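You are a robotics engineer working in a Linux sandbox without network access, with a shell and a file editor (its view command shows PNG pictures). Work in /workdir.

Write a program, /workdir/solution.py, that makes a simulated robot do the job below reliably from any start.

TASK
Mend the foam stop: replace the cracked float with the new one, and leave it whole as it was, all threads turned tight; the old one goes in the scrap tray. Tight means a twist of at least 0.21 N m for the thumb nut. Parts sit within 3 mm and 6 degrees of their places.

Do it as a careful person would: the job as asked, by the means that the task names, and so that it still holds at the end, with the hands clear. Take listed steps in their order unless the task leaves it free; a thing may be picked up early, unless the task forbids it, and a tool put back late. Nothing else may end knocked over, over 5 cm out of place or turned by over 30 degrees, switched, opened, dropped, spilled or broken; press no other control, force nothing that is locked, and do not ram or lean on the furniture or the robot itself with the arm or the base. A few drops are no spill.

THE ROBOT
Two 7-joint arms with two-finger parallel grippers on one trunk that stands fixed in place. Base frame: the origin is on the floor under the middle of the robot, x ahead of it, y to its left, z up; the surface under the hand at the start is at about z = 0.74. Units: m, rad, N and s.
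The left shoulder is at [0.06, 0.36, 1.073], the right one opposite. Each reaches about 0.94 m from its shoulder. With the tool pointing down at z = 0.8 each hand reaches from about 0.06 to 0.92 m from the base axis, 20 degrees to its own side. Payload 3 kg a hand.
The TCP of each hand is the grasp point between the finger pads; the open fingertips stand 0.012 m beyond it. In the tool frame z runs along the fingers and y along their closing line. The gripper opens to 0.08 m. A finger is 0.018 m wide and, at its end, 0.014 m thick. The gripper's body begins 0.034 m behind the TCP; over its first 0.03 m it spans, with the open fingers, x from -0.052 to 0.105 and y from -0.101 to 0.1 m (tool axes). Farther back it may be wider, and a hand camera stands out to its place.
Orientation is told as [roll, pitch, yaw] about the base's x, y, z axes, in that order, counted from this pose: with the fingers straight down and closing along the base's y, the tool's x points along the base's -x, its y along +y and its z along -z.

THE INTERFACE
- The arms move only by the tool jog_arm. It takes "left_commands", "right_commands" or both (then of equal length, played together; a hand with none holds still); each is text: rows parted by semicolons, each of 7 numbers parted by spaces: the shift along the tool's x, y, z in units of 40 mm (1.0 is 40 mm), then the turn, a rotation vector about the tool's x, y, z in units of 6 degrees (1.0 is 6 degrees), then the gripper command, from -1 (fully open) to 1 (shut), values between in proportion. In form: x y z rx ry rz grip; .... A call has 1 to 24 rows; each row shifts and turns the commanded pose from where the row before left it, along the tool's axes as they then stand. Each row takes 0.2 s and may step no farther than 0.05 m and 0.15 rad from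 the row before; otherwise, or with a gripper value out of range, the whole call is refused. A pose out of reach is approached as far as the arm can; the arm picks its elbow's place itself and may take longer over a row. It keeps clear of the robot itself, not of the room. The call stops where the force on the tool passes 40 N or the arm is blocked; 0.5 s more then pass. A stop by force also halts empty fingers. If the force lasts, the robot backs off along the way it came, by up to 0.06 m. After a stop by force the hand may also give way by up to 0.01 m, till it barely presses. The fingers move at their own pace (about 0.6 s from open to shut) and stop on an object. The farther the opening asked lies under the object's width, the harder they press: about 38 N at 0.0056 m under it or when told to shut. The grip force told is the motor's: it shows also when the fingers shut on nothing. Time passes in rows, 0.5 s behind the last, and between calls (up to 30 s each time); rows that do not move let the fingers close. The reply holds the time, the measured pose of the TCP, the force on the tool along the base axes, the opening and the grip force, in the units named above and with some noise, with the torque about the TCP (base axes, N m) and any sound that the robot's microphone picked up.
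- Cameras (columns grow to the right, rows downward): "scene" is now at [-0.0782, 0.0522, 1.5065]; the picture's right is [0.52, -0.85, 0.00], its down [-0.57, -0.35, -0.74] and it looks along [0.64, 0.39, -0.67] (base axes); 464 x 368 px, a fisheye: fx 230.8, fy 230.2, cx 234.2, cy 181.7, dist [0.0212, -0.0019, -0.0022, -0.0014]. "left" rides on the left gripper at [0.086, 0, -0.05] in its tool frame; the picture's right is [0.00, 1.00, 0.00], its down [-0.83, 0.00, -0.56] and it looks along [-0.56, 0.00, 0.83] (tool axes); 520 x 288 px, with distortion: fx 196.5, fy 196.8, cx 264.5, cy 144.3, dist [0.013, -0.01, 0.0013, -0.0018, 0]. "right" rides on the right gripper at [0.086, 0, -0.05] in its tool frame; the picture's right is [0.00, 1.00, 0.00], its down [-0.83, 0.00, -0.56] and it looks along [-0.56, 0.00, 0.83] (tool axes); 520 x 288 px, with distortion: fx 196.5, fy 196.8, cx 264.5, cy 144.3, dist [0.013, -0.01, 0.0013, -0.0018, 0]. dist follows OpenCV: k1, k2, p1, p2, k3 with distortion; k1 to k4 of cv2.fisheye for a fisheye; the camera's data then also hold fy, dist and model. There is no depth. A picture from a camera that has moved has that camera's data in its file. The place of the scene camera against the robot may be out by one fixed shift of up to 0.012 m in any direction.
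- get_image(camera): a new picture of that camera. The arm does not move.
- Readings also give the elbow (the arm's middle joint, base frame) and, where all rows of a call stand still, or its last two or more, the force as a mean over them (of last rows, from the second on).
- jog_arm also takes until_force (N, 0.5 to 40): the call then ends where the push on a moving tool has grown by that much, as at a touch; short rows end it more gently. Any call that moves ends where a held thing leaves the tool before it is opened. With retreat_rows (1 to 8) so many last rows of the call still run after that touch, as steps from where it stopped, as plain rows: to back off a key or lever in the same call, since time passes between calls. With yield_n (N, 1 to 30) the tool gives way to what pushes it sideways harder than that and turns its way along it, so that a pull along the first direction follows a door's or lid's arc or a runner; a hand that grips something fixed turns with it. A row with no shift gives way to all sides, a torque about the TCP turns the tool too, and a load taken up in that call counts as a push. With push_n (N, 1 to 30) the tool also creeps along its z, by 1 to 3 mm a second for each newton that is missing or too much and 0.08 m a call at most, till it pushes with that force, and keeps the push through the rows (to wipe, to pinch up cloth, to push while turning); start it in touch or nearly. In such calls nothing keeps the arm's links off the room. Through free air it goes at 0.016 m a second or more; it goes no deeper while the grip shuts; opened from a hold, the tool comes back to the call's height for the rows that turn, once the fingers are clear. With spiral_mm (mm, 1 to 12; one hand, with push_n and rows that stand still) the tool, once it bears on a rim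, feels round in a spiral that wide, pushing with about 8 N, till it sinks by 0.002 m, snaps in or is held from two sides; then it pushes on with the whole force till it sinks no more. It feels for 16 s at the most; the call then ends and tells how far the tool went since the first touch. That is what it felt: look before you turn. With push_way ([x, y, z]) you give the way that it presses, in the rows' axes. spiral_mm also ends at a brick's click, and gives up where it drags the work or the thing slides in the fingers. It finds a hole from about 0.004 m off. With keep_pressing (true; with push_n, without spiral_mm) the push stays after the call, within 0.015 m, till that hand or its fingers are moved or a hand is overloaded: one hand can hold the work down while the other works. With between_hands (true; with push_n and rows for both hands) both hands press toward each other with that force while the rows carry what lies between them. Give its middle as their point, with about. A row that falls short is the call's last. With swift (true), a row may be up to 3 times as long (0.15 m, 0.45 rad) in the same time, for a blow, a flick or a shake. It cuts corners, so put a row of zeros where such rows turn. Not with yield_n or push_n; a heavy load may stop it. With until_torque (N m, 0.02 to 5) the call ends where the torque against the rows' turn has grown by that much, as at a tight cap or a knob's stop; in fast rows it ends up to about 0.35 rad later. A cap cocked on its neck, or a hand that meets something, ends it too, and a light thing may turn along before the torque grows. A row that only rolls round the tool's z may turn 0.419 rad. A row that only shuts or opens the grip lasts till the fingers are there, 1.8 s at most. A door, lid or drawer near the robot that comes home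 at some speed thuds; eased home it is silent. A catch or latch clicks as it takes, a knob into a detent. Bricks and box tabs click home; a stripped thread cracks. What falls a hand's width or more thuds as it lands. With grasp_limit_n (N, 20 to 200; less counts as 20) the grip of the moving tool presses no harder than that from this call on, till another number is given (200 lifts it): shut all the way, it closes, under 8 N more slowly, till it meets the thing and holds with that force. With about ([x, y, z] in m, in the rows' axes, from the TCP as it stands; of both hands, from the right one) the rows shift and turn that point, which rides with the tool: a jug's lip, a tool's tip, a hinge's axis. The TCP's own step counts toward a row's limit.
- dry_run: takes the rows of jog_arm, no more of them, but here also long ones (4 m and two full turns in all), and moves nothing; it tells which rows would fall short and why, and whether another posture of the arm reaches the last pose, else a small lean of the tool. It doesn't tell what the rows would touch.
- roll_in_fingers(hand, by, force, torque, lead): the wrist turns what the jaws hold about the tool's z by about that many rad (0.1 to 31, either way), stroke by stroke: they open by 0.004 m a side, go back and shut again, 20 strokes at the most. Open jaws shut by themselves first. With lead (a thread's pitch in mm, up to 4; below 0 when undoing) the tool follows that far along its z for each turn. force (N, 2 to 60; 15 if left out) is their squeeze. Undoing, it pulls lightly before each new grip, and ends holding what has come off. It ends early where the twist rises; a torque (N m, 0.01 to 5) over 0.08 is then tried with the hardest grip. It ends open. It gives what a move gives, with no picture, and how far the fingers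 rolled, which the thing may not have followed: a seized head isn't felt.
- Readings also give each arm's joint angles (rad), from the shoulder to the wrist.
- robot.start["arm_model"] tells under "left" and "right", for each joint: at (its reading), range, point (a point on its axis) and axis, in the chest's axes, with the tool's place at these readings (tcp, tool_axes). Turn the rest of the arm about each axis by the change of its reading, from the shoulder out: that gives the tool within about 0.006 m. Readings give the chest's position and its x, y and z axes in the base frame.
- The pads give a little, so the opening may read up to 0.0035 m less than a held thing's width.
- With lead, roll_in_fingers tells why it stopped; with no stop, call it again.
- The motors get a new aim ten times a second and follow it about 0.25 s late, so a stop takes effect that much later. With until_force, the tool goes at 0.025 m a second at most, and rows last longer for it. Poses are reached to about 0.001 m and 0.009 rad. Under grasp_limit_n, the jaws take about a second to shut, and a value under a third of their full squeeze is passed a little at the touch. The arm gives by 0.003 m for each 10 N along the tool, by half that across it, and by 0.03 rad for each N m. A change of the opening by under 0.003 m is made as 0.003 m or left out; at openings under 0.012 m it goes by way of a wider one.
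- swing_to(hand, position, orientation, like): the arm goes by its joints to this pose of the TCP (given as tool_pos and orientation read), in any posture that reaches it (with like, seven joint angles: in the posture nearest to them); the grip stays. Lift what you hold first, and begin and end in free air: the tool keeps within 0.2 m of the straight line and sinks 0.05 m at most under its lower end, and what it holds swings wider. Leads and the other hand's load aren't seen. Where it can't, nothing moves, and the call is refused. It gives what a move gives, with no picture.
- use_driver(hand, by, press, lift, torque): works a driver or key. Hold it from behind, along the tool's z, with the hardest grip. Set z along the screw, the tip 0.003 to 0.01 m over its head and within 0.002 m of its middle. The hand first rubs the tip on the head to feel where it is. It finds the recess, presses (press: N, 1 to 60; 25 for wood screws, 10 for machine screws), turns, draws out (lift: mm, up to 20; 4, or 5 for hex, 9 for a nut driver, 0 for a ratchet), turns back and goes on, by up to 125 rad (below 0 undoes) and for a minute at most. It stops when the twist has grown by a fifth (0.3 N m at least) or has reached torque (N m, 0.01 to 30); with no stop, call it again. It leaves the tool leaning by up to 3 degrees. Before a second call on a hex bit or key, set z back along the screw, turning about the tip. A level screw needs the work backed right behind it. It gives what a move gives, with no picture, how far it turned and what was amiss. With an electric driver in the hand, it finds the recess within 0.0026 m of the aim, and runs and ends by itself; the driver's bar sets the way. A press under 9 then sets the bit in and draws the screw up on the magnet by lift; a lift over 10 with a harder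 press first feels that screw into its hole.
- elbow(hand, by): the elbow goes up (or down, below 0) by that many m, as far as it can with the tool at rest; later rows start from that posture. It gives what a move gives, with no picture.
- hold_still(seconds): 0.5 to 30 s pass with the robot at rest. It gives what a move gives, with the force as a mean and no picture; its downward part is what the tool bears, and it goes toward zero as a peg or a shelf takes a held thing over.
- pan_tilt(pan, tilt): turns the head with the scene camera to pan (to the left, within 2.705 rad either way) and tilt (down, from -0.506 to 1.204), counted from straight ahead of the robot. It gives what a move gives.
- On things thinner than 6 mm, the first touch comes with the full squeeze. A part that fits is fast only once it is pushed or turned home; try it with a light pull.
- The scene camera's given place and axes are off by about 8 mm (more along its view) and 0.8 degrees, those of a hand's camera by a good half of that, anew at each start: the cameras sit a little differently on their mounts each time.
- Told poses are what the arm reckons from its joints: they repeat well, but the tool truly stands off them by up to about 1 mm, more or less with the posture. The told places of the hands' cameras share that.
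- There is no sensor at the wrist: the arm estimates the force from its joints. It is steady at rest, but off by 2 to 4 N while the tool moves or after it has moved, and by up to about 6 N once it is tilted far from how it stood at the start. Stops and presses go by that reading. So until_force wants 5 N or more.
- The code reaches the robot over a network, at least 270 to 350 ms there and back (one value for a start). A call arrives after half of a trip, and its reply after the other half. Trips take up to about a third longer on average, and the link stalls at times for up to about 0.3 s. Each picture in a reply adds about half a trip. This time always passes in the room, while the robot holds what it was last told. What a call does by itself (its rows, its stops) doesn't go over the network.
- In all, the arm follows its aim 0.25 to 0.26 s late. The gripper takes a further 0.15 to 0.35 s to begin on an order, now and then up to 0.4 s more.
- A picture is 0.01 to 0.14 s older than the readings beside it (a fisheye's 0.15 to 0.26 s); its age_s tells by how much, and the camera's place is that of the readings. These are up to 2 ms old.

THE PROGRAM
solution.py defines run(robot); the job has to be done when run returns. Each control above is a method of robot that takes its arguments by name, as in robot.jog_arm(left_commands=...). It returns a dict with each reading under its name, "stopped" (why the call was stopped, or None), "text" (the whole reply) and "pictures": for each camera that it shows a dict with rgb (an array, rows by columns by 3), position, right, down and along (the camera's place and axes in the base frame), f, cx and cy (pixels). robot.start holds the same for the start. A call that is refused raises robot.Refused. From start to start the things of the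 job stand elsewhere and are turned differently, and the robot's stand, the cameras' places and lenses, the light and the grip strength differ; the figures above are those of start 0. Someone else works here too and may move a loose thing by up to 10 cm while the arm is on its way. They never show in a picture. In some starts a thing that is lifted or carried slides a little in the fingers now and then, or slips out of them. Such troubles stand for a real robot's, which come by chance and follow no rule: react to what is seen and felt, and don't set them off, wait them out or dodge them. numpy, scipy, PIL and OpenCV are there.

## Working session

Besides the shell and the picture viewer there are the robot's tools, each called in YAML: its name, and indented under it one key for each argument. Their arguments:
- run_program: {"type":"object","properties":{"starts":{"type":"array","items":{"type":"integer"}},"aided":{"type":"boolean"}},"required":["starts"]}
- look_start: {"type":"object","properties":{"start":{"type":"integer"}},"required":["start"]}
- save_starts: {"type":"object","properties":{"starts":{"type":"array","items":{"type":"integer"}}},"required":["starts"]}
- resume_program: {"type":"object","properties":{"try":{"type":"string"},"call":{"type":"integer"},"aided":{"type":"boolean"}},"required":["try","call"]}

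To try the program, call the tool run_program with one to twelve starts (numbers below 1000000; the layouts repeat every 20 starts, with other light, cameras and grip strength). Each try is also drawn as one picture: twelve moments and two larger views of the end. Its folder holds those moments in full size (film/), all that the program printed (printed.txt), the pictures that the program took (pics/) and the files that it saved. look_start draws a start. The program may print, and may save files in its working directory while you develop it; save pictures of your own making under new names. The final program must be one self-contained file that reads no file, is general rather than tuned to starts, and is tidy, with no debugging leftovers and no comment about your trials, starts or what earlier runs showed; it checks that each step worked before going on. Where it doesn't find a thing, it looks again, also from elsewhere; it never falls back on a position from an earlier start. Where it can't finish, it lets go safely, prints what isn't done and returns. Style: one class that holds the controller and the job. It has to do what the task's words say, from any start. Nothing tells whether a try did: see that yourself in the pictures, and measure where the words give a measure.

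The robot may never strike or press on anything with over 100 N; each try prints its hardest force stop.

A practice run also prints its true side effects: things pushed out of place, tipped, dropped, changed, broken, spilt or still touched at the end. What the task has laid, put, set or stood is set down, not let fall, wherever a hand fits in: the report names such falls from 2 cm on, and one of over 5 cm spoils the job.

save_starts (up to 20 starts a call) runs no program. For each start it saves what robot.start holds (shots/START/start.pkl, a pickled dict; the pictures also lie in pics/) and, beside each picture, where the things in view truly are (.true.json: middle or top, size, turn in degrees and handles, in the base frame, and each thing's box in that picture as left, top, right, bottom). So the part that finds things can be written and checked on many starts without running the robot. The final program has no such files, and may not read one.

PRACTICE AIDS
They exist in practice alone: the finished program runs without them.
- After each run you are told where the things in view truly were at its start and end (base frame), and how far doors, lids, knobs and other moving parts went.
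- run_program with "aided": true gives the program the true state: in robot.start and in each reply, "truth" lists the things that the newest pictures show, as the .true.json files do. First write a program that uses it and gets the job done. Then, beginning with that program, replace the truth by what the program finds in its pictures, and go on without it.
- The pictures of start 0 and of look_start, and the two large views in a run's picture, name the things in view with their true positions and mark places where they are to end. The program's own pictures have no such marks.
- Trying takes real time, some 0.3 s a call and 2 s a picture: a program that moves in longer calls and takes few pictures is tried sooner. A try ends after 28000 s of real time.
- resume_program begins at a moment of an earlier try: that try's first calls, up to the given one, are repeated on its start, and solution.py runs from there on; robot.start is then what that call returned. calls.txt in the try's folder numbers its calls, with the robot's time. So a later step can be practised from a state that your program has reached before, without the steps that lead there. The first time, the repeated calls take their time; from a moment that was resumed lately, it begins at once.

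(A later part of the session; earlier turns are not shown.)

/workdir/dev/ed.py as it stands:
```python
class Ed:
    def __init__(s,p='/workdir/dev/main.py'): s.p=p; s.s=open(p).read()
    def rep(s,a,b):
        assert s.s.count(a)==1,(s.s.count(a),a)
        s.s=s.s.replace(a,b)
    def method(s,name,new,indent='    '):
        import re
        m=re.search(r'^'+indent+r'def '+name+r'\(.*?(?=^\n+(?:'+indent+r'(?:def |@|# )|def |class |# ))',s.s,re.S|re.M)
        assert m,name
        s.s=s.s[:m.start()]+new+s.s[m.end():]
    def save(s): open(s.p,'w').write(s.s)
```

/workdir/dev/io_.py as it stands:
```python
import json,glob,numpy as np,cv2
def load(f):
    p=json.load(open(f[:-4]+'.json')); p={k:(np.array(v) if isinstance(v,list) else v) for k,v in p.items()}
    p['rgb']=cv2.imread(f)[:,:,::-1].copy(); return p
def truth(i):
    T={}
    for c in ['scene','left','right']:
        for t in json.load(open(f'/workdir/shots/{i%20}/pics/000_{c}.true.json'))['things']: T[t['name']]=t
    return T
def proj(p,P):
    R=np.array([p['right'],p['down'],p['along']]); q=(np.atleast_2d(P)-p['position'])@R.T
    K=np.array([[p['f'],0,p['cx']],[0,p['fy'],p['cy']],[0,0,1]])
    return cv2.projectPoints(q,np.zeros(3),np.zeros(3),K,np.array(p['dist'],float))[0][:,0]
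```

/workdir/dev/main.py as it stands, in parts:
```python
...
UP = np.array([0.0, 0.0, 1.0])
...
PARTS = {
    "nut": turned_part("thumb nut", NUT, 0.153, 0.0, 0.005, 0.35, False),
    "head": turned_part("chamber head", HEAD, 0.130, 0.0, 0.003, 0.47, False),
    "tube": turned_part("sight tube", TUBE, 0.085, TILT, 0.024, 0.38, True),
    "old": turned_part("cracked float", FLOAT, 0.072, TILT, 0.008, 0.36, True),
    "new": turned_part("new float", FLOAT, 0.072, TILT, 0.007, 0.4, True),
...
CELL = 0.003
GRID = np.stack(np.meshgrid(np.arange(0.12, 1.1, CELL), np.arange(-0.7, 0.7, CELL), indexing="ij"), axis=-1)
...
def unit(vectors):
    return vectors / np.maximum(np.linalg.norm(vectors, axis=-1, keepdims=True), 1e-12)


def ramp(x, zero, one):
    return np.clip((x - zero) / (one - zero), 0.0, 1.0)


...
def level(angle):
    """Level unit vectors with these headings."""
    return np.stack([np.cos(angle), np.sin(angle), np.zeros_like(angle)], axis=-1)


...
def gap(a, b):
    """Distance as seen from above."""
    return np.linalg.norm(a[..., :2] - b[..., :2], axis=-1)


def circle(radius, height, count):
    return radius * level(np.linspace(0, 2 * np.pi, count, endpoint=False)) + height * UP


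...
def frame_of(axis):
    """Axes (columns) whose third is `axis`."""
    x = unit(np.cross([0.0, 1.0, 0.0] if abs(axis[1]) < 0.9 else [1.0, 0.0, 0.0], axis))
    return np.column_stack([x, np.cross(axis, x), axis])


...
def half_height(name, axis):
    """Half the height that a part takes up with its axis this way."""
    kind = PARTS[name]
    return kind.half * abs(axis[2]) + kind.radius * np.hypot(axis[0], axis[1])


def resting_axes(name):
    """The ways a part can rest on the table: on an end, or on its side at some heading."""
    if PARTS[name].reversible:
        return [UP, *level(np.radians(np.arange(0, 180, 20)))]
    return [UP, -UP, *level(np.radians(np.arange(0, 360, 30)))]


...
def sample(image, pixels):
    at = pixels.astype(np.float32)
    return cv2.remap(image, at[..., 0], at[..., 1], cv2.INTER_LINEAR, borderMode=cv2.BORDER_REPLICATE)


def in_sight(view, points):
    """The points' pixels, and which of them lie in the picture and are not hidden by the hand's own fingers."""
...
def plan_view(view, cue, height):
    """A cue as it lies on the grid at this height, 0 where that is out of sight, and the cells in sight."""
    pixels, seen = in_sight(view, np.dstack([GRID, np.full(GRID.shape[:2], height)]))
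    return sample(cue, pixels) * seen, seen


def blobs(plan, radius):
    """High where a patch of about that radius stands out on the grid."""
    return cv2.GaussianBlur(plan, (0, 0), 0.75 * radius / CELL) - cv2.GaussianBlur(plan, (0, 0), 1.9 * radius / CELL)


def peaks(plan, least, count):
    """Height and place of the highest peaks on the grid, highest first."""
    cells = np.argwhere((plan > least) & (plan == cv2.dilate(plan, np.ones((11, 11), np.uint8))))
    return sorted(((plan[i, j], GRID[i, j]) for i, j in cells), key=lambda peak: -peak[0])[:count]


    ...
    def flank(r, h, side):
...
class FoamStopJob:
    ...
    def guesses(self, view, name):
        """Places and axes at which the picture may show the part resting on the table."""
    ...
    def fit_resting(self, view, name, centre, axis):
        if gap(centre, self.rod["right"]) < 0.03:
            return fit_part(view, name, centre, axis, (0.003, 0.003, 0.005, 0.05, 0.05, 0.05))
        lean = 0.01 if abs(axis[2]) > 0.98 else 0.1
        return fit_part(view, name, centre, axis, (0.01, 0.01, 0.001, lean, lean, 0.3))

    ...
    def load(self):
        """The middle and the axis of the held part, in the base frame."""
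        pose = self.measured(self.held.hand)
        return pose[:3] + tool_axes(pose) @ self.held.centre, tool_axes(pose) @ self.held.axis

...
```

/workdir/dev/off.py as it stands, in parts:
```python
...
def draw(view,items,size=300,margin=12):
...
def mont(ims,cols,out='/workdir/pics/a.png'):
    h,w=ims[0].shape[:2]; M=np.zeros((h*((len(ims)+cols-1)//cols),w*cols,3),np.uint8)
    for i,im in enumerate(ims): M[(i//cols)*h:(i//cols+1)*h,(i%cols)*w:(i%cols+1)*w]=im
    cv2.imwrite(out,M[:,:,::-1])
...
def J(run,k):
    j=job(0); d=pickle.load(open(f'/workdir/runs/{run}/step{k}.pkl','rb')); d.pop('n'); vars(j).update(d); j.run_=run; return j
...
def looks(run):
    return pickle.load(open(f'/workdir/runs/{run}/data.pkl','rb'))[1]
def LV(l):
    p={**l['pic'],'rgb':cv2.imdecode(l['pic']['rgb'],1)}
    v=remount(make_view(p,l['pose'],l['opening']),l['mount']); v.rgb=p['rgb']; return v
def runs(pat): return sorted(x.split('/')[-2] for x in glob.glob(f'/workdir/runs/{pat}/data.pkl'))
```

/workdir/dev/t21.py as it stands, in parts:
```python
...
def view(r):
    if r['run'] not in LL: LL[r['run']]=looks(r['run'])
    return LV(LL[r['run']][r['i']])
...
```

```bash
cd /workdir/dev; cat > t28.py <<'E'
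from off import *
D=pickle.load(open('cand0.pkl','rb'))+pickle.load(open('cand1.pkl','rb'))
def m(d,t0=0.6,t1=0.0004): return d['clear'].astype(float)*np.exp(-0.5*(d['miss'].astype(float)/np.hypot(t0,t1*d['scale']))**2)
def share(d,wi=0.4,wb=None,low=7,**k):
    a=d['ang'].astype(float); L=d['length'].astype(float)*np.where(d['outline'],1,np.where(d['bore'],wb or wi,wi))
    K=np.maximum(np.cos(a[None]-np.arange(8)[:,None]*np.pi/4),0)**8*L
    return np.sort(K@m(d,**k)/np.maximum(K.sum(1),1e-9))[:low].mean()
def evid(d,po=0.5,pi=0.3,wb=1,**k):
    return (d['length'].astype(float)*np.where(d['bore'],wb,1))@(m(d,**k)-np.where(d['outline'],po,pi))/d['scale']
def good(r,f):
    t=r['t']; c=np.array(t['centre']); z=np.cos(np.radians(t['tilt']))
    az=f['a'][2]
    if PARTS[r['name']].reversible: az,z=abs(az),abs(z)
    return gap(f['c'],c)<0.005 and abs(az-z)<0.3
if __name__=='__main__':
  V={'old':lambda d:share(d,1,t0=0.8,t1=0),'w1':lambda d:share(d,1),'w.4':lambda d:share(d,0.4),'w.4b1':lambda d:share(d,0.4,1),'w.2':lambda d:share(d,0.2),'w.4 t.8':lambda d:share(d,0.4,t0=0.8),'w.4 t.4':lambda d:share(d,0.4,t0=0.4),'ev':lambda d:evid(d)*10,'ev.4':lambda d:evid(d,0.4,0.2)*10}
  for name in PARTS:
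    print(name)
    for vn,fn in V.items():
        T=[];F=[];N=[]
        for r in D:
            if r['name']!=name: continue
            c=np.array(r['t']['centre']); fs=[f for f in r['fits'] if f['d']]
            if r['vis'] and not r['onrod'] and r['dist']<0.36 and c[2]>0.7: (N if r['near'] else T).append(max([fn(f['d']) for f in fs if good(r,f)]+[-1]))
            F.append(max([fn(f['d']) for f in fs if gap(f['c'],c)>0.03]+[-1]))
        T=np.sort(T);F=np.sort(F)[::-1];N=np.sort(N)
        print(f'  {vn:8s} far n {len(T)} none {np.sum(T==-1)}',np.percentile(T[T>-1],[2,10,25,50]).round(2),f'near n {len(N)} none {np.sum(N==-1)}',np.percentile(N[N>-1],[0,2,10,50]).round(2),'false',F[[0,1,2,4,9,19]].round(2))
E
python t28.py
```

```text
nut
  old      far n 4 none 1 [0.9  0.9  0.91 0.91] near n 77 none 0 [0.35 0.46 0.61 0.77] false [ 0.92  0.34  0.33  0.29  0.27 -1.  ]
  w1       far n 4 none 1 [0.88 0.88 0.89 0.89] near n 77 none 0 [0.4  0.51 0.64 0.77] false [ 0.89  0.31  0.3   0.27  0.25 -1.  ]
  w.4      far n 4 none 1 [0.86 0.87 0.87 0.88] near n 77 none 0 [0.33 0.5  0.7  0.81] false [ 0.89  0.31  0.3   0.27  0.24 -1.  ]
  w.4b1    far n 4 none 1 [0.87 0.87 0.88 0.89] near n 77 none 0 [0.38 0.51 0.7  0.81] false [ 0.88  0.3   0.29  0.27  0.25 -1.  ]
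  w.2      far n 4 none 1 [0.85 0.86 0.86 0.87] near n 77 none 0 [0.29 0.5  0.74 0.83] false [ 0.89  0.32  0.3   0.27  0.24 -1.  ]
  w.4 t.8  far n 4 none 1 [0.88 0.89 0.89 0.9 ] near n 77 none 0 [0.35 0.53 0.74 0.85] false [ 0.92  0.34  0.34  0.3   0.27 -1.  ]
  w.4 t.4  far n 4 none 1 [0.83 0.83 0.83 0.84] near n 77 none 0 [0.32 0.47 0.63 0.76] false [ 0.84  0.28  0.25  0.24  0.2  -1.  ]
  ev       far n 4 none 1 [0.98 1.   1.04 1.11] near n 77 none 0 [0.05 0.27 0.53 0.75] false [ 1.   -0.1  -0.24 -0.25 -0.28 -1.  ]
  ev.4     far n 4 none 1 [1.18 1.21 1.26 1.34] near n 77 none 0 [0.27 0.5  0.74 0.95] false [ 1.25  0.07 -0.01 -0.03 -0.08 -1.  ]
head
  old      far n 4 none 0 [0.79 0.81 0.84 0.85] near n 59 none 1 [0.37 0.42 0.59 0.78] false [ 0.33  0.32  0.32  0.28  0.25 -1.  ]
  w1       far n 4 none 0 [0.76 0.78 0.81 0.82] near n 59 none 1 [0.4  0.44 0.62 0.78] false [ 0.3   0.29  0.28  0.26  0.25 -1.  ]
  w.4      far n 4 none 0 [0.71 0.74 0.78 0.81] near n 59 none 1 [0.33 0.41 0.59 0.74] false [ 0.29  0.29  0.27  0.25  0.22 -1.  ]
  w.4b1    far n 4 none 0 [0.72 0.74 0.79 0.81] near n 59 none 1 [0.32 0.4  0.59 0.74] false [ 0.3   0.29  0.27  0.24  0.22 -1.  ]
  w.2      far n 4 none 0 [0.68 0.72 0.77 0.81] near n 59 none 1 [0.29 0.39 0.58 0.72] false [ 0.29  0.29  0.28  0.25  0.22 -1.  ]
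  w.4 t.8  far n 4 none 0 [0.74 0.77 0.82 0.85] near n 59 none 1 [0.34 0.42 0.61 0.76] false [ 0.33  0.31  0.31  0.27  0.25 -1.  ]
  w.4 t.4  far n 4 none 0 [0.65 0.68 0.73 0.76] near n 59 none 1 [0.32 0.4  0.58 0.71] false [ 0.26  0.23  0.22  0.22  0.18 -1.  ]
  ev       far n 4 none 0 [1.27 1.29 1.32 1.45] near n 59 none 1 [0.01 0.16 0.65 0.96] false [ 0.41  0.12 -0.24 -0.46 -0.54 -1.  ]
  ev.4     far n 4 none 0 [1.57 1.62 1.71 1.87] near n 59 none 1 [0.35 0.49 0.99 1.24] false [ 0.99  0.75  0.13 -0.14 -0.21 -1.  ]
tube
  old      far n 6 none 3 [0.41 0.43 0.45 0.49] near n 103 none 33 [0.28 0.37 0.61 0.78] false [0.38 0.32 0.32 0.3  0.28 0.22]
  w1       far n 6 none 3 [0.38 0.4  0.42 0.46] near n 103 none 33 [0.29 0.38 0.6  0.76] false [0.37 0.31 0.3  0.29 0.26 0.2 ]
  w.4      far n 6 none 3 [0.38 0.4  0.42 0.46] near n 103 none 33 [0.29 0.38 0.6  0.76] false [0.37 0.31 0.3  0.29 0.26 0.2 ]
  w.4b1    far n 6 none 3 [0.38 0.4  0.42 0.46] near n 103 none 33 [0.29 0.38 0.6  0.76] false [0.37 0.31 0.3  0.29 0.26 0.2 ]
  w.2      far n 6 none 3 [0.38 0.4  0.42 0.46] near n 103 none 33 [0.29 0.38 0.6  0.76] false [0.37 0.31 0.3  0.29 0.26 0.2 ]
  w.4 t.8  far n 6 none 3 [0.42 0.44 0.46 0.5 ] near n 103 none 33 [0.31 0.39 0.64 0.8 ] false [0.39 0.33 0.32 0.31 0.29 0.22]
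  w.4 t.4  far n 6 none 3 [0.33 0.35 0.37 0.42] near n 103 none 33 [0.27 0.36 0.57 0.72] false [0.34 0.28 0.28 0.27 0.23 0.18]
  ev       far n 6 none 3 [-0.19 -0.14 -0.05  0.09] near n 103 none 35 [0.15 0.76 1.36 2.05] false [-0.81 -1.   -1.   -1.   -1.   -1.  ]
  ev.4     far n 6 none 3 [0.38 0.43 0.52 0.66] near n 103 none 33 [-0.76 -0.06  1.81  2.73] false [-0.04 -0.41 -0.45 -0.46 -0.61 -1.  ]
old
  old      far n 6 none 3 [0.68 0.69 0.71 0.74] near n 24 none 1 [0.44 0.46 0.5  0.6 ] false [ 0.37  0.29 -1.   -1.   -1.   -1.  ]
  w1       far n 6 none 3 [0.65 0.66 0.67 0.7 ] near n 24 none 1 [0.43 0.45 0.48 0.59] false [ 0.36  0.25 -1.   -1.   -1.   -1.  ]
  w.4      far n 6 none 3 [0.65 0.67 0.7  0.76] near n 24 none 1 [0.37 0.44 0.55 0.67] false [ 0.45  0.22 -1.   -1.   -1.   -1.  ]
  w.4b1    far n 6 none 3 [0.63 0.65 0.68 0.73] near n 24 none 1 [0.41 0.45 0.52 0.64] false [ 0.41  0.22 -1.   -1.   -1.   -1.  ]
  w.2      far n 6 none 3 [0.65 0.67 0.72 0.8 ] near n 24 none 1 [0.32 0.44 0.59 0.73] false [ 0.51  0.2  -1.   -1.   -1.   -1.  ]
  w.4 t.8  far n 6 none 3 [0.69 0.71 0.74 0.8 ] near n 24 none 1 [0.39 0.46 0.58 0.71] false [ 0.5   0.26 -1.   -1.   -1.   -1.  ]
  w.4 t.4  far n 6 none 3 [0.6  0.61 0.64 0.69] near n 24 none 1 [0.35 0.41 0.51 0.63] false [ 0.42  0.16 -1.   -1.   -1.   -1.  ]
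  ev       far n 6 none 3 [1.12 1.12 1.12 1.13] near n 24 none 1 [0.23 0.27 0.44 0.79] false [ 0.01 -0.44 -1.   -1.   -1.   -1.  ]
  ev.4     far n 6 none 3 [1.43 1.44 1.45 1.47] near n 24 none 1 [0.56 0.61 0.8  1.15] false [ 0.34 -0.08 -1.   -1.   -1.   -1.  ]
new
  old      far n 5 none 0 [0.6  0.66 0.76 0.78] near n 85 none 1 [0.38 0.49 0.63 0.77] false [-1 -1 -1 -1 -1 -1]
  w1       far n 5 none 0 [0.58 0.63 0.73 0.76] near n 85 none 1 [0.38 0.49 0.62 0.77] false [-1 -1 -1 -1 -1 -1]
  w.4      far n 5 none 0 [0.65 0.7  0.8  0.81] near n 85 none 1 [0.37 0.51 0.68 0.82] false [-1 -1 -1 -1 -1 -1]
  w.4b1    far n 5 none 0 [0.62 0.68 0.8  0.81] near n 85 none 1 [0.38 0.5  0.62 0.79] false [-1 -1 -1 -1 -1 -1]
  w.2      far n 5 none 0 [0.69 0.74 0.83 0.84] near n 85 none 1 [0.36 0.51 0.69 0.86] false [-1 -1 -1 -1 -1 -1]
  w.4 t.8  far n 5 none 0 [0.67 0.73 0.83 0.84] near n 85 none 1 [0.38 0.51 0.69 0.84] false [-1 -1 -1 -1 -1 -1]
  w.4 t.4  far n 5 none 0 [0.61 0.65 0.73 0.75] near n 85 none 1 [0.36 0.5  0.65 0.81] false [-1 -1 -1 -1 -1 -1]
  ev       far n 5 none 0 [0.57 0.6  0.66 0.67] near n 85 none 1 [0.08 0.46 0.74 1.23] false [-1 -1 -1 -1 -1 -1]
  ev.4     far n 5 none 0 [0.79 0.82 0.87 0.88] near n 85 none 1 [0.44 0.73 1.02 1.55] false [-1 -1 -1 -1 -1 -1]
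```

```bash
cd /workdir/dev; cat > t29.py <<'E'
from t28 import *
V={'old':lambda d:share(d,1,t0=0.8,t1=0),'w.4':lambda d:share(d,0.4),'w.4b1':lambda d:share(d,0.4,1),'ev':lambda d:evid(d),'ev.4':lambda d:evid(d,0.4,0.2),'ev.4b2':lambda d:evid(d,0.4,0.2,2),'ev.5.4b2':lambda d:evid(d,0.5,0.4,2),'ev.3':lambda d:evid(d,0.3,0.3)}
for name in PARTS:
    print(name)
    for vn,fn in V.items():
        M=[]
        for r in D:
            if r['name']!=name or not r['vis'] or r['onrod']: continue
            fs=[f for f in r['fits'] if f['d']]
            g=[fn(f['d']) for f in fs if good(r,f)]; b=[fn(f['d']) for f in fs if not good(r,f) and gap(f['c'],np.array(r['t']['centre']))<0.03]
            if g and b: M.append((max(g)/max(max(b),1e-3),r['run'][-2:],r['i'],r['t']['tilt']))
        M.sort(); print(f'  {vn:8s}',len(M),'wrong',sum(x[0]<1 for x in M),[(round(float(x[0]),2),*x[1:]) for x in M[:5]])
print()
for r in D:
    if r['vis'] and not r['onrod'] and r['dist']<0.36 and r['t']['centre'][2]>0.7:
        g=[f['s'] for f in r['fits'] if good(r,f)]
        if max(g+[0])<0.42: print(r['run'],r['i'],r['name'],r['t']['tilt'],np.round(r['t']['centre'],3),'near' if r['near'] else 'far',round(r['dist'],2),round(max(g+[0]),2),round(max([f['s'] for f in r['fits']]+[0]),2))
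E
python t29.py
```

```text
nut
  old      80 wrong 11 [(0.73, '63', 13, 180), (0.83, '68', 82, 180), (0.86, '71', 129, 92), (0.87, '71', 130, 92), (0.88, '71', 155, 92)]
  w.4      80 wrong 10 [(0.78, '63', 13, 180), (0.87, '68', 82, 180), (0.9, '71', 130, 92), (0.91, '71', 155, 92), (0.92, '71', 129, 92)]
  w.4b1    80 wrong 7 [(0.82, '63', 13, 180), (0.9, '68', 82, 180), (0.9, '71', 130, 92), (0.91, '71', 155, 92), (0.93, '71', 168, 92)]
  ev       80 wrong 2 [(0.71, '63', 13, 180), (0.98, '68', 82, 180), (1.01, '71', 130, 92), (1.03, '71', 155, 92), (1.08, '71', 129, 92)]
  ev.4     80 wrong 1 [(0.83, '63', 13, 180), (1.03, '68', 82, 180), (1.06, '71', 130, 92), (1.09, '71', 155, 92), (1.13, '71', 129, 92)]
  ev.4b2   80 wrong 1 [(0.89, '63', 13, 180), (1.02, '71', 130, 92), (1.04, '71', 155, 92), (1.04, '68', 82, 180), (1.08, '71', 168, 92)]
  ev.5.4b2 80 wrong 5 [(0.68, '63', 13, 180), (0.89, '71', 130, 92), (0.91, '71', 155, 92), (0.94, '68', 82, 180), (0.95, '71', 168, 92)]
  ev.3     80 wrong 2 [(0.77, '63', 13, 180), (0.98, '68', 82, 180), (1.03, '71', 130, 92), (1.07, '71', 155, 92), (1.07, '71', 129, 92)]
head
  old      46 wrong 0 [(1.55, '43', 49, 0), (1.73, '64', 20, 0), (1.9, '64', 17, 0), (2.02, '65', 21, 0), (2.02, '71', 112, 0)]
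  w.4      46 wrong 0 [(1.29, '64', 20, 0), (1.47, '43', 49, 0), (1.64, '65', 21, 0), (1.72, '64', 17, 0), (1.79, '71', 112, 0)]
  w.4b1    46 wrong 0 [(1.38, '64', 20, 0), (1.52, '43', 49, 0), (1.71, '71', 112, 0), (1.76, '64', 17, 0), (1.76, '65', 21, 0)]
  ev       46 wrong 0 [(2.94, '43', 49, 0), (4.7, '64', 17, 0), (5.38, '71', 112, 0), (8.09, '64', 20, 0), (74.73, '71', 113, 0)]
  ev.4     46 wrong 0 [(1.85, '43', 49, 0), (2.22, '64', 17, 0), (2.44, '71', 112, 0), (2.45, '64', 20, 0), (4.48, '65', 21, 0)]
  ev.4b2   46 wrong 0 [(2.05, '43', 49, 0), (2.13, '71', 112, 0), (2.35, '64', 17, 0), (2.97, '64', 20, 0), (6.15, '49', 28, 0)]
  ev.5.4b2 46 wrong 0 [(7.04, '43', 49, 0), (9.56, '71', 112, 0), (73.05, '71', 113, 0), (80.87, '69', 98, 0), (81.7, '40', 42, 0)]
  ev.3     46 wrong 0 [(1.92, '43', 49, 0), (2.53, '64', 17, 0), (2.67, '71', 112, 0), (2.87, '64', 20, 0), (3.54, '65', 21, 0)]
tube
  old      2 wrong 0 [(1.32, '67', 147, 90), (1.92, '71', 90, 90)]
  w.4      2 wrong 0 [(1.3, '67', 147, 90), (2.01, '71', 90, 90)]
  w.4b1    2 wrong 0 [(1.3, '67', 147, 90), (2.01, '71', 90, 90)]
  ev       2 wrong 1 [(-136.38, '67', 147, 90), (9.35, '71', 90, 90)]
  ev.4     2 wrong 1 [(-67.68, '67', 147, 90), (66.46, '71', 90, 90)]
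  ev.4b2   2 wrong 1 [(-67.68, '67', 147, 90), (66.46, '71', 90, 90)]
  ev.5.4b2 2 wrong 1 [(-136.38, '67', 147, 90), (9.35, '71', 90, 90)]
  ev.3     2 wrong 0 [(1.02, '67', 147, 90), (123.57, '71', 90, 90)]
old
  old      26 wrong 0 [(1.34, '43', 49, 0), (1.46, '64', 28, 0), (1.64, '69', 66, 0), (1.64, '68', 28, 0), (1.72, '65', 26, 0)]
  w.4      26 wrong 0 [(1.35, '43', 49, 0), (1.37, '64', 28, 0), (1.73, '64', 21, 0), (1.79, '69', 66, 0), (1.81, '64', 22, 0)]
  w.4b1    26 wrong 0 [(1.38, '43', 49, 0), (1.51, '64', 28, 0), (1.63, '69', 66, 0), (1.76, '68', 28, 0), (1.8, '64', 20, 0)]
  ev       26 wrong 0 [(3.12, '43', 49, 0), (6.45, '69', 66, 0), (7.74, '64', 28, 0), (9.82, '64', 21, 0), (13.99, '64', 20, 0)]
  ev.4     26 wrong 0 [(2.2, '43', 49, 0), (2.87, '64', 28, 0), (3.62, '64', 21, 0), (3.68, '69', 66, 0), (4.01, '64', 20, 0)]
  ev.4b2   26 wrong 0 [(2.57, '43', 49, 0), (2.68, '64', 21, 0), (2.92, '64', 20, 0), (3.35, '69', 28, 0), (3.41, '65', 26, 0)]
  ev.5.4b2 26 wrong 0 [(6.62, '64', 21, 0), (8.2, '68', 28, 0), (8.52, '43', 49, 0), (8.84, '64', 20, 0), (10.0, '69', 66, 0)]
  ev.3     26 wrong 0 [(2.14, '43', 49, 0), (2.83, '64', 28, 0), (3.35, '64', 21, 0), (3.48, '69', 66, 0), (3.57, '64', 20, 0)]
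new
  old      68 wrong 0 [(1.65, '65', 39, 90), (1.7, '65', 21, 0), (1.73, '68', 42, 90), (2.07, '70', 170, 0), (2.15, '66', 46, 90)]
  w.4      68 wrong 0 [(1.25, '65', 39, 90), (1.46, '68', 42, 90), (1.84, '70', 170, 0), (1.88, '65', 21, 0), (1.95, '66', 58, 90)]
  w.4b1    68 wrong 0 [(1.41, '65', 39, 90), (1.58, '68', 42, 90), (1.74, '65', 21, 0), (2.05, '66', 58, 90), (2.16, '70', 170, 0)]
  ev       68 wrong 0 [(10.5, '65', 21, 0), (56.63, '66', 46, 90), (57.63, '50', 30, 0), (63.82, '70', 170, 0), (65.75, '68', 34, 90)]
  ev.4     68 wrong 0 [(3.18, '65', 21, 0), (5.03, '65', 39, 90), (5.2, '68', 42, 90), (7.38, '71', 80, 180), (7.7, '69', 30, 0)]
  ev.4b2   68 wrong 0 [(2.35, '65', 21, 0), (4.04, '68', 42, 90), (4.17, '65', 39, 90), (4.44, '40', 30, 0), (4.66, '47', 30, 0)]
  ev.5.4b2 68 wrong 0 [(5.94, '65', 21, 0), (43.39, '50', 30, 0), (49.23, '66', 46, 90), (55.38, '67', 30, 0), (55.78, '68', 42, 90)]
  ev.3     68 wrong 0 [(2.86, '65', 21, 0), (4.78, '65', 39, 90), (5.07, '68', 42, 90), (5.12, '66', 46, 90), (6.63, '69', 30, 0)]

019_start64 22 old 0 [ 0.426 -0.017  0.759] near 0.17 0.37 0.37
019_start64 23 old 0 [ 0.426 -0.017  0.759] near 0.11 0 0
016_start43 51 head 0 [ 0.581 -0.405  0.753] near 0.1 0 0
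020_start66 82 tube 90 [ 0.39  -0.062  0.766] near 0.28 0 0
020_start66 83 tube 90 [ 0.39  -0.062  0.766] near 0.29 0 0
020_start66 84 tube 90 [ 0.39  -0.062  0.766] far 0.33 0 0
020_start66 89 tube 90 [ 0.389 -0.064  0.765] near 0.1 0 0
020_start66 93 tube 90 [0.56  0.456 0.765] near 0.14 0 0
020_start66 94 tube 90 [0.56  0.456 0.765] near 0.14 0 0
020_start66 95 tube 90 [0.56  0.456 0.765] near 0.1 0 0.37
020_start66 183 tube 167 [0.498 0.434 0.785] near 0.19 0 0.81
020_start68 63 old 0 [ 0.693 -0.06   0.763] far 0.35 0 0.6
020_start70 45 new 0 [0.675 0.224 0.759] near 0.19 0.36 0.36
020_start70 166 new 0 [0.675 0.224 0.759] near 0.1 0 0
020_start70 180 tube 90 [0.39  0.163 0.766] far 0.26 0.38 0.38
020_start70 181 tube 90 [0.39  0.163 0.766] near 0.18 0 0
020_start70 182 tube 90 [0.39  0.165 0.765] near 0.13 0 0
019_start61 21 tube 0 [ 0.493 -0.025  0.78 ] far 0.26 0 0
019_start61 21 old 54 [ 0.493 -0.025  0.821] far 0.22 0 0
019_start61 34 old 54 [ 0.493 -0.025  0.821] far 0.16 0 0
016_start50 43 head 0 [ 0.455 -0.089  0.753] near 0.09 0.33 0.33
016_start50 49 nut 0 [0.434 0.015 0.75 ] near 0.09 0.33 0.33
016_start52 43 head 0 [ 0.394 -0.07   0.753] near 0.1 0.41 0.41
020_start67 86 tube 90 [ 0.495 -0.062  0.766] near 0.27 0 0
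020_start67 88 tube 90 [ 0.495 -0.062  0.766] near 0.19 0 0
020_start67 89 tube 90 [ 0.495 -0.062  0.766] near 0.18 0 0
020_start67 90 tube 90 [ 0.497 -0.06   0.765] near 0.14 0 0.29
020_start67 91 tube 90 [ 0.497 -0.06   0.765] near 0.1 0 0
020_start67 97 tube 90 [ 0.435 -0.049  0.765] near 0.11 0 0
020_start67 104 tube 90 [ 0.436 -0.046  0.765] near 0.11 0 0
020_start67 108 tube 90 [ 0.561 -0.069  0.765] near 0.14 0 0.26
020_start67 109 tube 90 [ 0.561 -0.069  0.765] near 0.14 0 0.26
020_start67 110 tube 90 [ 0.561 -0.069  0.765] near 0.11 0 0
020_start67 116 tube 90 [ 0.562 -0.069  0.765] near 0.11 0 0
020_start67 136 tube 90 [ 0.657 -0.051  0.766] far 0.24 0 0
020_start67 140 tube 90 [ 0.657 -0.051  0.766] near 0.17 0 0
020_start67 141 tube 90 [ 0.657 -0.051  0.766] near 0.14 0 0
020_start67 142 tube 90 [ 0.661 -0.051  0.765] near 0.1 0 0
020_start67 146 tube 90 [ 0.541 -0.132  0.765] near 0.14 0.29 0.29
020_start67 147 tube 90 [ 0.541 -0.132  0.765] near 0.14 0.3 0.3
020_start67 148 tube 90 [ 0.541 -0.132  0.765] near 0.1 0 0
020_start67 153 tube 90 [ 0.541 -0.111  0.765] near 0.14 0 0
020_start67 154 tube 90 [ 0.541 -0.111  0.765] near 0.1 0 0
020_start67 155 tube 90 [ 0.553 -0.066  0.766] near 0.27 0 0
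020_start67 157 tube 90 [ 0.553 -0.066  0.766] near 0.14 0 0
020_start69 67 tube 90 [ 0.621 -0.045  0.766] near 0.14 0 0
020_start69 68 tube 90 [ 0.623 -0.044  0.765] near 0.1 0 0
020_start71 91 tube 90 [ 0.5   -0.085  0.766] near 0.18 0 0
020_start71 92 tube 90 [ 0.5   -0.085  0.766] near 0.13 0 0.31
020_start71 93 tube 90 [ 0.498 -0.087  0.765] near 0.1 0 0
020_start71 122 nut 78 [0.414 0.036 0.795] far 0.24 0 0.9
```

```bash
cd /workdir/dev; cat > t30.py <<'E'
from off import *
ims=[]
for run,idx in (('020_start66',[82,84,93]),('020_start67',[86,88,108,136]),('020_start71',[91]),('020_start70',[181])):
    L=looks(run); 
    for i in idx:
        l=L[i]; j=J(run,l['step']); v=LV(l); c=np.array(l['truth']['tube']['centre'])
        fs=[j.fit_resting(v,'tube',c,a) for a in level(np.radians(np.arange(0,180,10)))]; f=max(fs,key=lambda f:f.score); print(run,i,f.score,f.centre-c,[round(float(gap(p,c)),3) for p,a in j.guesses(v,'tube') if a[2]>0.9])
        ims+=[v.rgb,np.repeat((v.cues['tube']*255).astype(np.uint8)[...,None],3,2),cv2.resize(draw(v,[('tube',f.centre,f.axis)]),(520,288))]
mont([cv2.resize(i,(416,230)) for i in ims],3)
E
python t30.py
```

```text
020_start66 82 0.3527199430085596 [ 0.0001 -0.0004  0.0002] [0.221, 0.149, 0.018, 0.288, 0.171, 0.226, 0.116, 0.005, 0.193, 0.16, 0.239, 0.17, 0.139]
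020_start66 84 0.4820706910680209 [0.0007 0.0005 0.    ] [0.157, 0.215, 0.018, 0.18, 0.193, 0.11, 0.044, 0.499, 0.228, 0.183, 0.033, 0.015, 0.303]
020_start66 93 0.7382624218070956 [ 0.0004 -0.0012 -0.0001] [1.096, 0.951, 0.206, 0.807, 0.789, 0.096, 0.09, 0.579, 0.519, 0.552, 0.509, 0.959, 0.648]
020_start67 86 0.4542849272219594 [ 0.0012  0.0002 -0.    ] [0.283, 0.153, 0.494, 0.503, 0.124, 0.223, 0.405, 0.005, 0.158, 0.12, 0.31, 0.313, 0.313]
020_start67 88 0.48420020403840663 [0.0008 0.0001 0.0002] [0.182, 0.013, 0.199, 0.377, 0.135, 0.002, 0.145, 0.204, 0.198, 0.114, 0.206, 0.166, 0.028]
020_start67 108 0.5497947608440128 [ 0.     -0.0011  0.0006] [0.017, 0.412, 0.228, 0.07, 0.157, 0.385, 0.348, 0.442, 0.383, 0.38, 0.377, 0.374, 0.371]
020_start67 136 0.39175964474036223 [-0.0011  0.0002 -0.0001] [0.111, 0.016, 0.373, 0.35, 0.101, 0.298, 0.027, 0.189, 0.088, 0.106, 0.116, 0.104, 0.021]
020_start71 91 0.6246307923059675 [ 0.0008  0.0007 -0.0008] [0.018, 0.16, 0.189, 0.296, 0.004, 0.12, 0.134, 0.211, 0.031, 0.024]
020_start70 181 0.5383870798169657 [ 0.0009 -0.0012 -0.0007] [0.191, 0.34, 0.249, 0.018, 0.141, 0.246, 0.003, 0.135, 0.122, 0.219, 0.206, 0.187, 0.027]
```

View /workdir/pics/a.png

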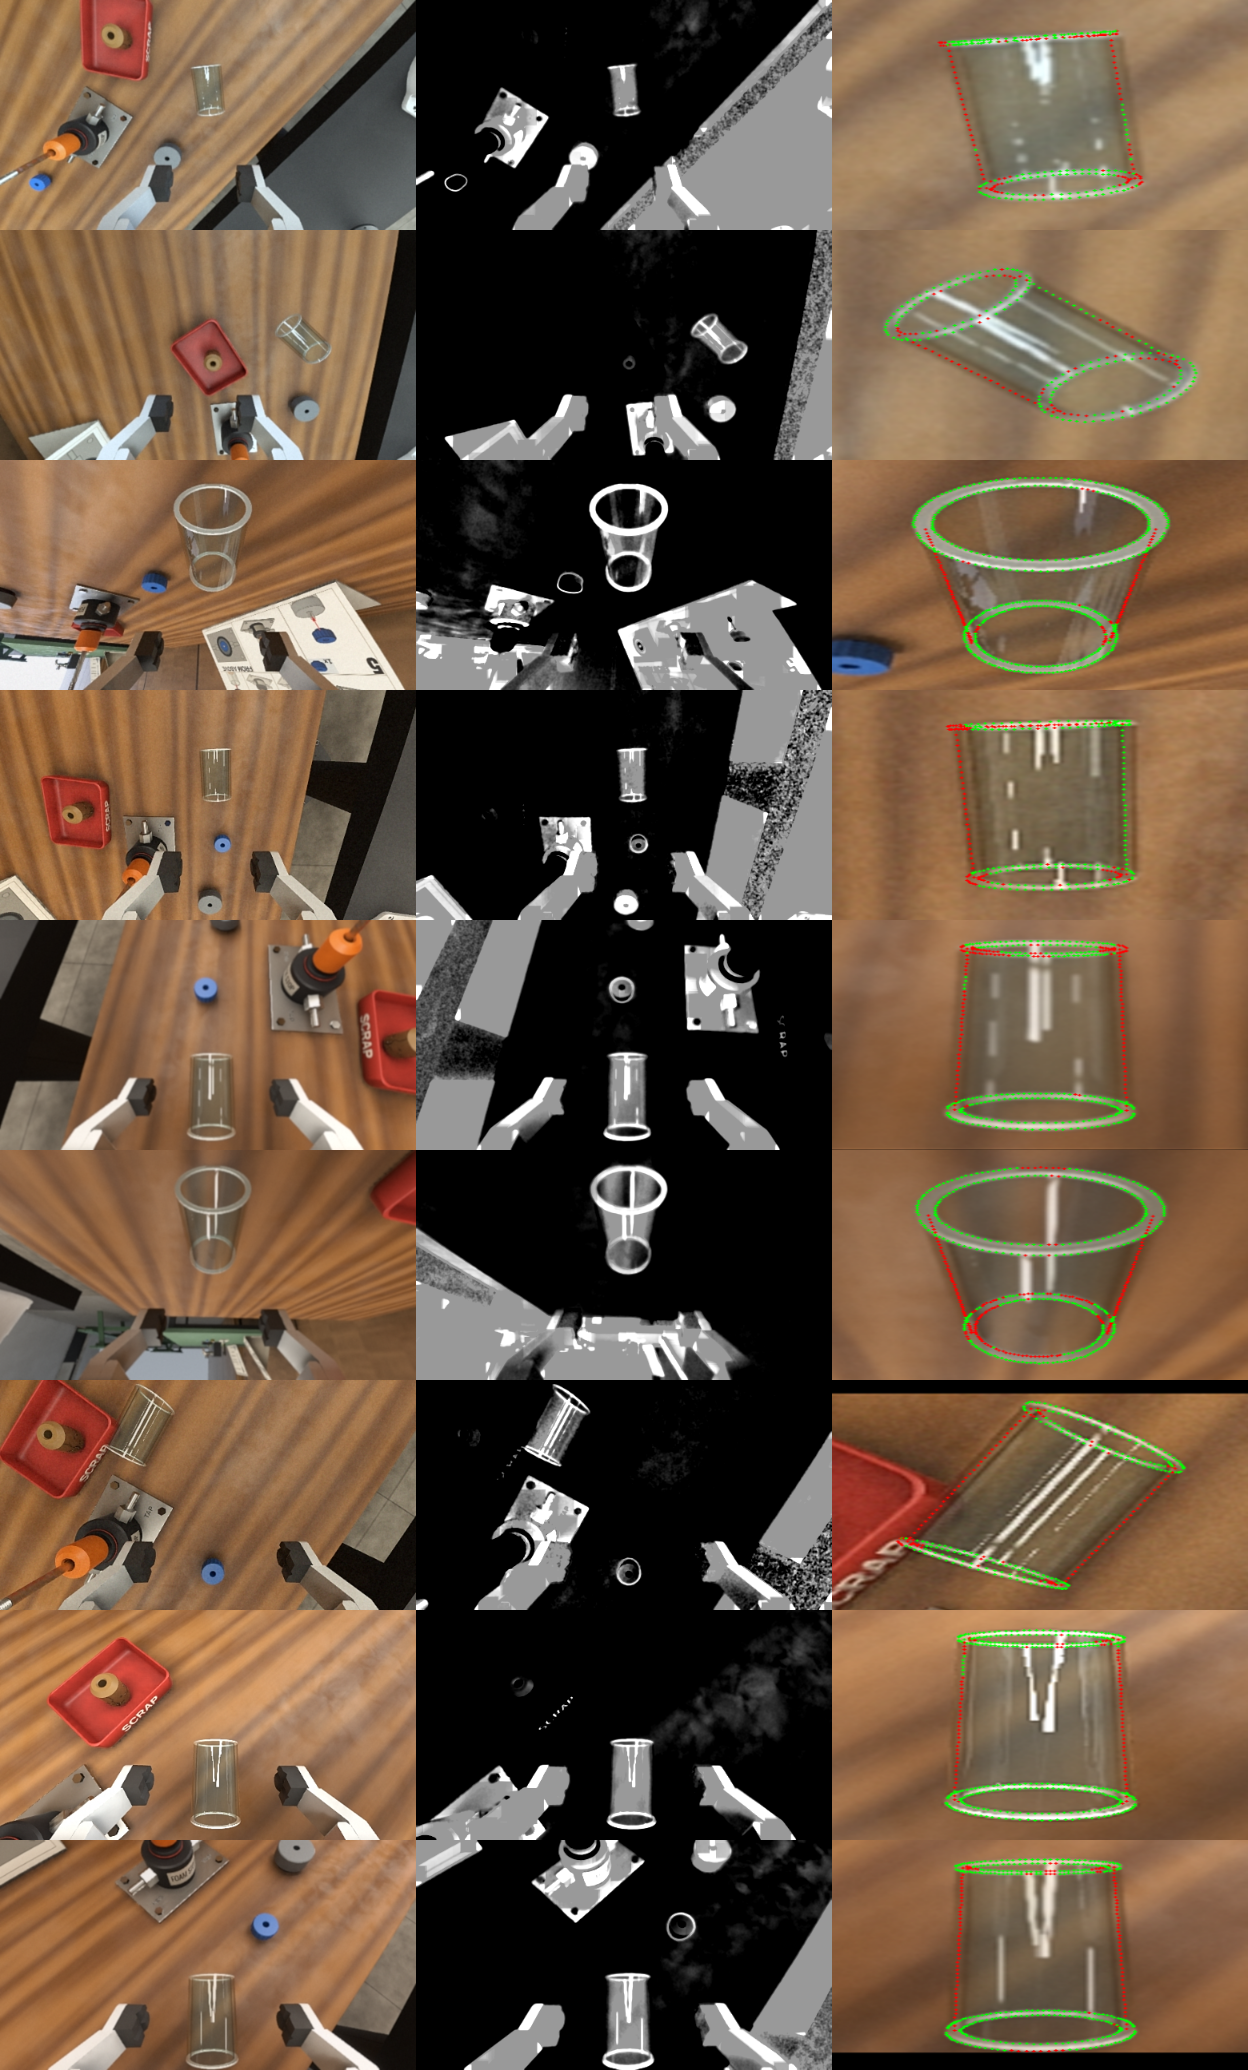

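```bash
cd /workdir/dev; cat > t31.py <<'E'
# profile of lab slope and cue across the tube's flank
from off import *
import collections
R=collections.defaultdict(list); rs=np.arange(0.018,0.030,0.0005)
for run in runs('020_*')+runs('016_*')[::2]:
    L=looks(run); j=J(run,2); n=collections.Counter()
    for i,l in enumerate(L):
        t=l['truth'].get('tube')
        if l['step']<5 or l['held'] or not t: continue
        c=np.array(t['centre']); lying=80<t['tilt']<100
        if gap(c,l['pose'])>0.05 or gap(c,j.rod['right'])<0.02 or n[lying]>8: continue
        v=LV(l); f=max([j.fit_resting(v,'tube',c,a) for a in (level(np.radians(np.arange(0,180,15))) if lying else [UP])],key=lambda f:f.evidence)
        if f.score<0.35: continue
        n[lying]+=1
        side=unit(np.cross(f.axis,v.eye-f.centre)); e=(v.eye-f.centre); e=e-(e@f.axis)*f.axis; d=np.linalg.norm(e)
        if d<0.04: continue
        for s in (1,-1):
            P=np.array([[f.centre+h*f.axis+r*(r/d*unit(e)+s*np.sqrt(1-(r/d)**2)*side) for r in rs] for h in np.linspace(-0.03,0.03,20)])
            px,seen=in_sight(v,P)
            if seen.mean()<0.9: continue
            lab=sample(v.lab,px); step=np.linalg.norm(px[:,1:]-px[:,:-1],axis=2)
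            R[lying].append((np.mean(np.linalg.norm(lab[:,1:]-lab[:,:-1],axis=2)/step,axis=0),sample(v.cues['tube'],px).mean(0)))
print(rs*1000)
for k in R: print(k,len(R[k])); print(np.median([r[0] for r in R[k]],axis=0).round(1)); print(np.median([r[1] for r in R[k]],axis=0).round(2))
E
python t31.py
```

```text
[18.  18.5 19.  19.5 20.  20.5 21.  21.5 22.  22.5 23.  23.5 24.  24.5 25.  25.5 26.  26.5 27.  27.5 28.  28.5 29.  29.5]
True 34
[2.2 2.3 2.6 2.7 2.7 2.9 3.6 3.9 3.4 2.9 2.8 2.6 2.4 2.4 2.8 2.5 1.4 1.  0.9 0.8 0.7 0.7 0.7]
[0.51 0.48 0.46 0.43 0.37 0.29 0.22 0.16 0.15 0.13 0.09 0.05 0.02 0.01 0.   0.   0.   0.   0.   0.   0.   0.   0.   0.  ]
```

```bash
cd /workdir/dev; cat > e4.py <<'E'
from ed import Ed
e=Ed()
e.rep('''    if not opaque:
        flank(kind.radius - 0.002, -kind.half, np.array([0, 2 * kind.half]))
''','')
e.method('guesses','''    def guesses(self, view, name):
        """Places and axes at which the picture may show the part resting on the table."""
        if name == "tube":
            return self.rim_guesses(view)
        kind = PARTS[name]
        cue, found = ramp(view.cues[name], 0.55, 0.85) if name == "old" else view.cues[name], []
        for height, axes in ((min(kind.half, kind.radius), resting_axes(name)), (1.9 * kind.half, [UP])):
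            plan = cv2.morphologyEx(plan_view(view, cue, self.table + height)[0], cv2.MORPH_CLOSE, np.ones((5, 5)))
            places = peaks(blobs(plan, kind.radius) * self.surface, 0.06, 4)
            found += [(GRID[cell], axis) for cell in places for axis in axes]
        return found

    def rim_guesses(self, view):
        """The same for the glass tube, which shows by little more than its two rims."""
        kind, cue = PARTS["tube"], cv2.dilate(view.cues["rims"], np.ones((3, 3), np.uint8))
        layer = cache(lambda cells: plan_view(view, cue, self.table + cells * CELL)[0])
        rims = np.vstack([circle(kind.radius - 0.0015, end * kind.half, 16) for end in (-1, 1)])
        axes, plans = [UP, *level(np.radians(np.arange(0, 180, 6)))], []
        for axis in axes:
            points = np.round((rims @ frame_of(axis).T + half_height("tube", axis) * UP) / CELL).astype(int)
            plans.append(np.mean([np.roll(layer(z), (-x, -y), axis=(0, 1)) for x, y, z in points], axis=0))
        best = np.argmax(plans, axis=0)
        return [(GRID[cell], axes[best[cell]]) for cell in peaks(np.max(plans, axis=0) * self.surface, 0.25, 8)]
''')
e.method('peaks','''def peaks(plan, least, count):
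    """The cells of the highest peaks on the grid, highest first."""
    cells = np.argwhere((plan > least) & (plan == cv2.dilate(plan, np.ones((11, 11), np.uint8))))
    return sorted(map(tuple, cells), key=lambda cell: -plan[cell])[:count]
''',indent='')
e.rep('''            for _, place in peaks(agreed * self.surface, 0.15, 1):
                return np.r_[place, self.table], views''','''            for cell in peaks(agreed * self.surface, 0.15, 1):
                return np.r_[GRID[cell], self.table], views''')
e.rep('from types import','from functools import cache\nfrom types import')
e.rep("TOL = [0.6, 0.0004, 0.4, 0.5, 0.3]","TOL = [0.6, 0.0004, 0.4, 0.4, 0.2]")
e.save()
E
python e4.py; python --version
cat > t32.py <<'E'
from off import *
import collections
out=[]
for run in runs('020_*')+runs('019_*')+runs('016_*')[::3]:
    L=looks(run); cnt=collections.Counter(); js={}
    for i,l in enumerate(L):
        t=l['truth'].get('tube')
        if l['step']<5 or l['held'] or not t: continue
        c=np.array(t['centre']); lying=80<t['tilt']<100
        key=(tuple(np.round(c,2)),tuple(np.round(l['pose'][:3],1)))
        cnt[key]+=1
        if cnt[key]>1: continue
        if l['step'] not in js: js[l['step']]=J(run,l['step'])
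        j=js[l['step']]; v=LV(l); t0=time.time()
        vis=bool(in_sight(v,c+circle(0.025,0,8))[1].all()) and gap(c,j.rod['right'])>0.02
        G=j.guesses(v,'tube'); fs=[j.fit_resting(v,'tube',np.r_[p,j.table+half_height('tube',a)],a) for p,a in G if gap(p,j.rod['right'])>0.02]
        g=[(f.score,f.evidence) for f in fs if gap(f.centre,c)<0.005]; b=[(f.score,f.evidence) for f in fs if gap(f.centre,c)>0.02]
        out.append((run,i,lying,vis,np.linalg.norm(c-v.eye),max(g+[(0,0)]),max(b+[(0,0)]),max([x[1] for x in b]+[0]),time.time()-t0))
pickle.dump(out,open('/tmp/t32.pkl','wb'))
for lying in (0,1):
    A=[o for o in out if o[2]==lying and o[3] and o[4]<0.36]; A.sort(key=lambda o:o[5][0])
    print(lying,len(A),'score',np.percentile([o[5][0] for o in A],[0,10,25,50]).round(2),'ev',np.percentile([o[5][1] for o in A],[0,10,25,50]).round(3))
    for o in A[:8]: print('  ',o[0],o[1],round(o[4],2),np.round(o[5],2))
B=sorted(out,key=lambda o:-o[6][0]); print('false',[(o[0][-2:],o[1],*np.round(o[6],2).tolist()) for o in B[:8]]); print('false ev',np.sort([o[7] for o in out])[::-1][:8]); print(len(out),np.mean([o[8] for o in out]))
E
time python t32.py
```

```text
Python 3.13.15
0 53 score [0.   0.63 0.72 0.81] ev [0.    0.177 0.256 0.282]
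   020_start66 183 0.19 [0 0]
   019_start61 34 0.2 [0.45 0.05]
   019_start61 21 0.26 [0.5  0.08]
   019_start61 22 0.3 [0.59 0.12]
   019_start62 43 0.13 [0.62 0.21]
   019_start61 23 0.29 [0.63 0.17]
   019_start62 39 0.13 [0.65 0.23]
   020_start66 80 0.13 [0.68 0.24]
1 44 score [0.   0.   0.46 0.6 ] ev [-0.002  0.     0.08   0.135]
   020_start67 146 0.14 [0 0]
   020_start67 148 0.1 [0 0]
   020_start67 154 0.1 [0 0]
   020_start67 158 0.1 [0 0]
   020_start69 68 0.1 [0 0]
   020_start70 183 0.09 [0 0]
   020_start71 93 0.1 [0 0]
   020_start66 86 0.35 [ 0.35 -0.  ]
false [('66', 88, 0.94, 0.12), ('67', 146, 0.44, 0.04), ('70', 182, 0.43, 0.03), ('69', 67, 0.42, 0.03), ('67', 125, 0.42, -0.02), ('66', 87, 0.37, -0.02), ('67', 131, 0.37, -0.02), ('66', 32, 0.37, -0.01)]
false ev [0.1245 0.0384 0.0274 0.0252 0.0003 0.     0.     0.    ]
292 0.2965637706730464
real	1m32.744s
user	1m32.833s
sys	0m1.588s
```

```bash
cd /workdir/dev; cat > t33.py <<'E'
from off import *
ims=[]
for run,i in (('020_start66',88),('020_start67',146),('020_start70',182),('020_start69',67),('020_start67',125),('020_start66',183)):
    l=looks(run)[i]; j=J(run,l['step']); v=LV(l); c=np.array(l['truth']['tube']['centre'])
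    G=j.guesses(v,'tube'); fs=[j.fit_resting(v,'tube',np.r_[p,j.table+half_height('tube',a)],a) for p,a in G if gap(p,j.rod['right'])>0.02]
    f=max([f for f in fs if gap(f.centre,c)>0.02]or fs,key=lambda f:f.score); print(run,i,f,c)
    ims+=[v.rgb,cv2.resize(draw(v,[('tube',f.centre,f.axis)]),(520,288))]
mont(ims,4)
E
python t33.py
```

```text
020_start66 88 namespace(centre=array([ 0.3366, -0.0063,  0.766 ]), axis=array([-0.685 ,  0.7285, -0.004 ]), score=np.float64(0.9362132984629193), evidence=np.float64(0.12452023484541523)) [ 0.39  -0.062  0.766]
020_start67 146 namespace(centre=array([ 0.568 , -0.059 ,  0.7652]), axis=array([ 0.3655,  0.9308, -0.0053]), score=np.float64(0.43937680327927614), evidence=np.float64(0.03839274586344686)) [ 0.541 -0.132  0.765]
020_start70 182 namespace(centre=array([0.4466, 0.1084, 0.7648]), axis=array([-0.7326,  0.6807,  0.0032]), score=np.float64(0.428088878188328), evidence=np.float64(0.027350237719455)) [0.39  0.165 0.765]
020_start69 67 namespace(centre=array([ 0.6394, -0.1218,  0.7652]), axis=array([-0.2423,  0.97  ,  0.0197]), score=np.float64(0.4246007580944525), evidence=np.float64(0.02518617161034954)) [ 0.621 -0.045  0.766]
020_start67 125 namespace(centre=array([0.6558, 0.0269, 0.7651]), axis=array([-0.0181,  0.9996,  0.0212]), score=np.float64(0.4209362575344318), evidence=np.float64(-0.02008338333869154)) [ 0.657 -0.051  0.766]
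020_start66 183 namespace(centre=array([0.5674, 0.4411, 0.7646]), axis=array([ 0.9442,  0.312 , -0.1052]), score=np.float64(0.069909328307676), evidence=np.float64(-0.18129489969576162)) [0.498 0.434 0.785]
```

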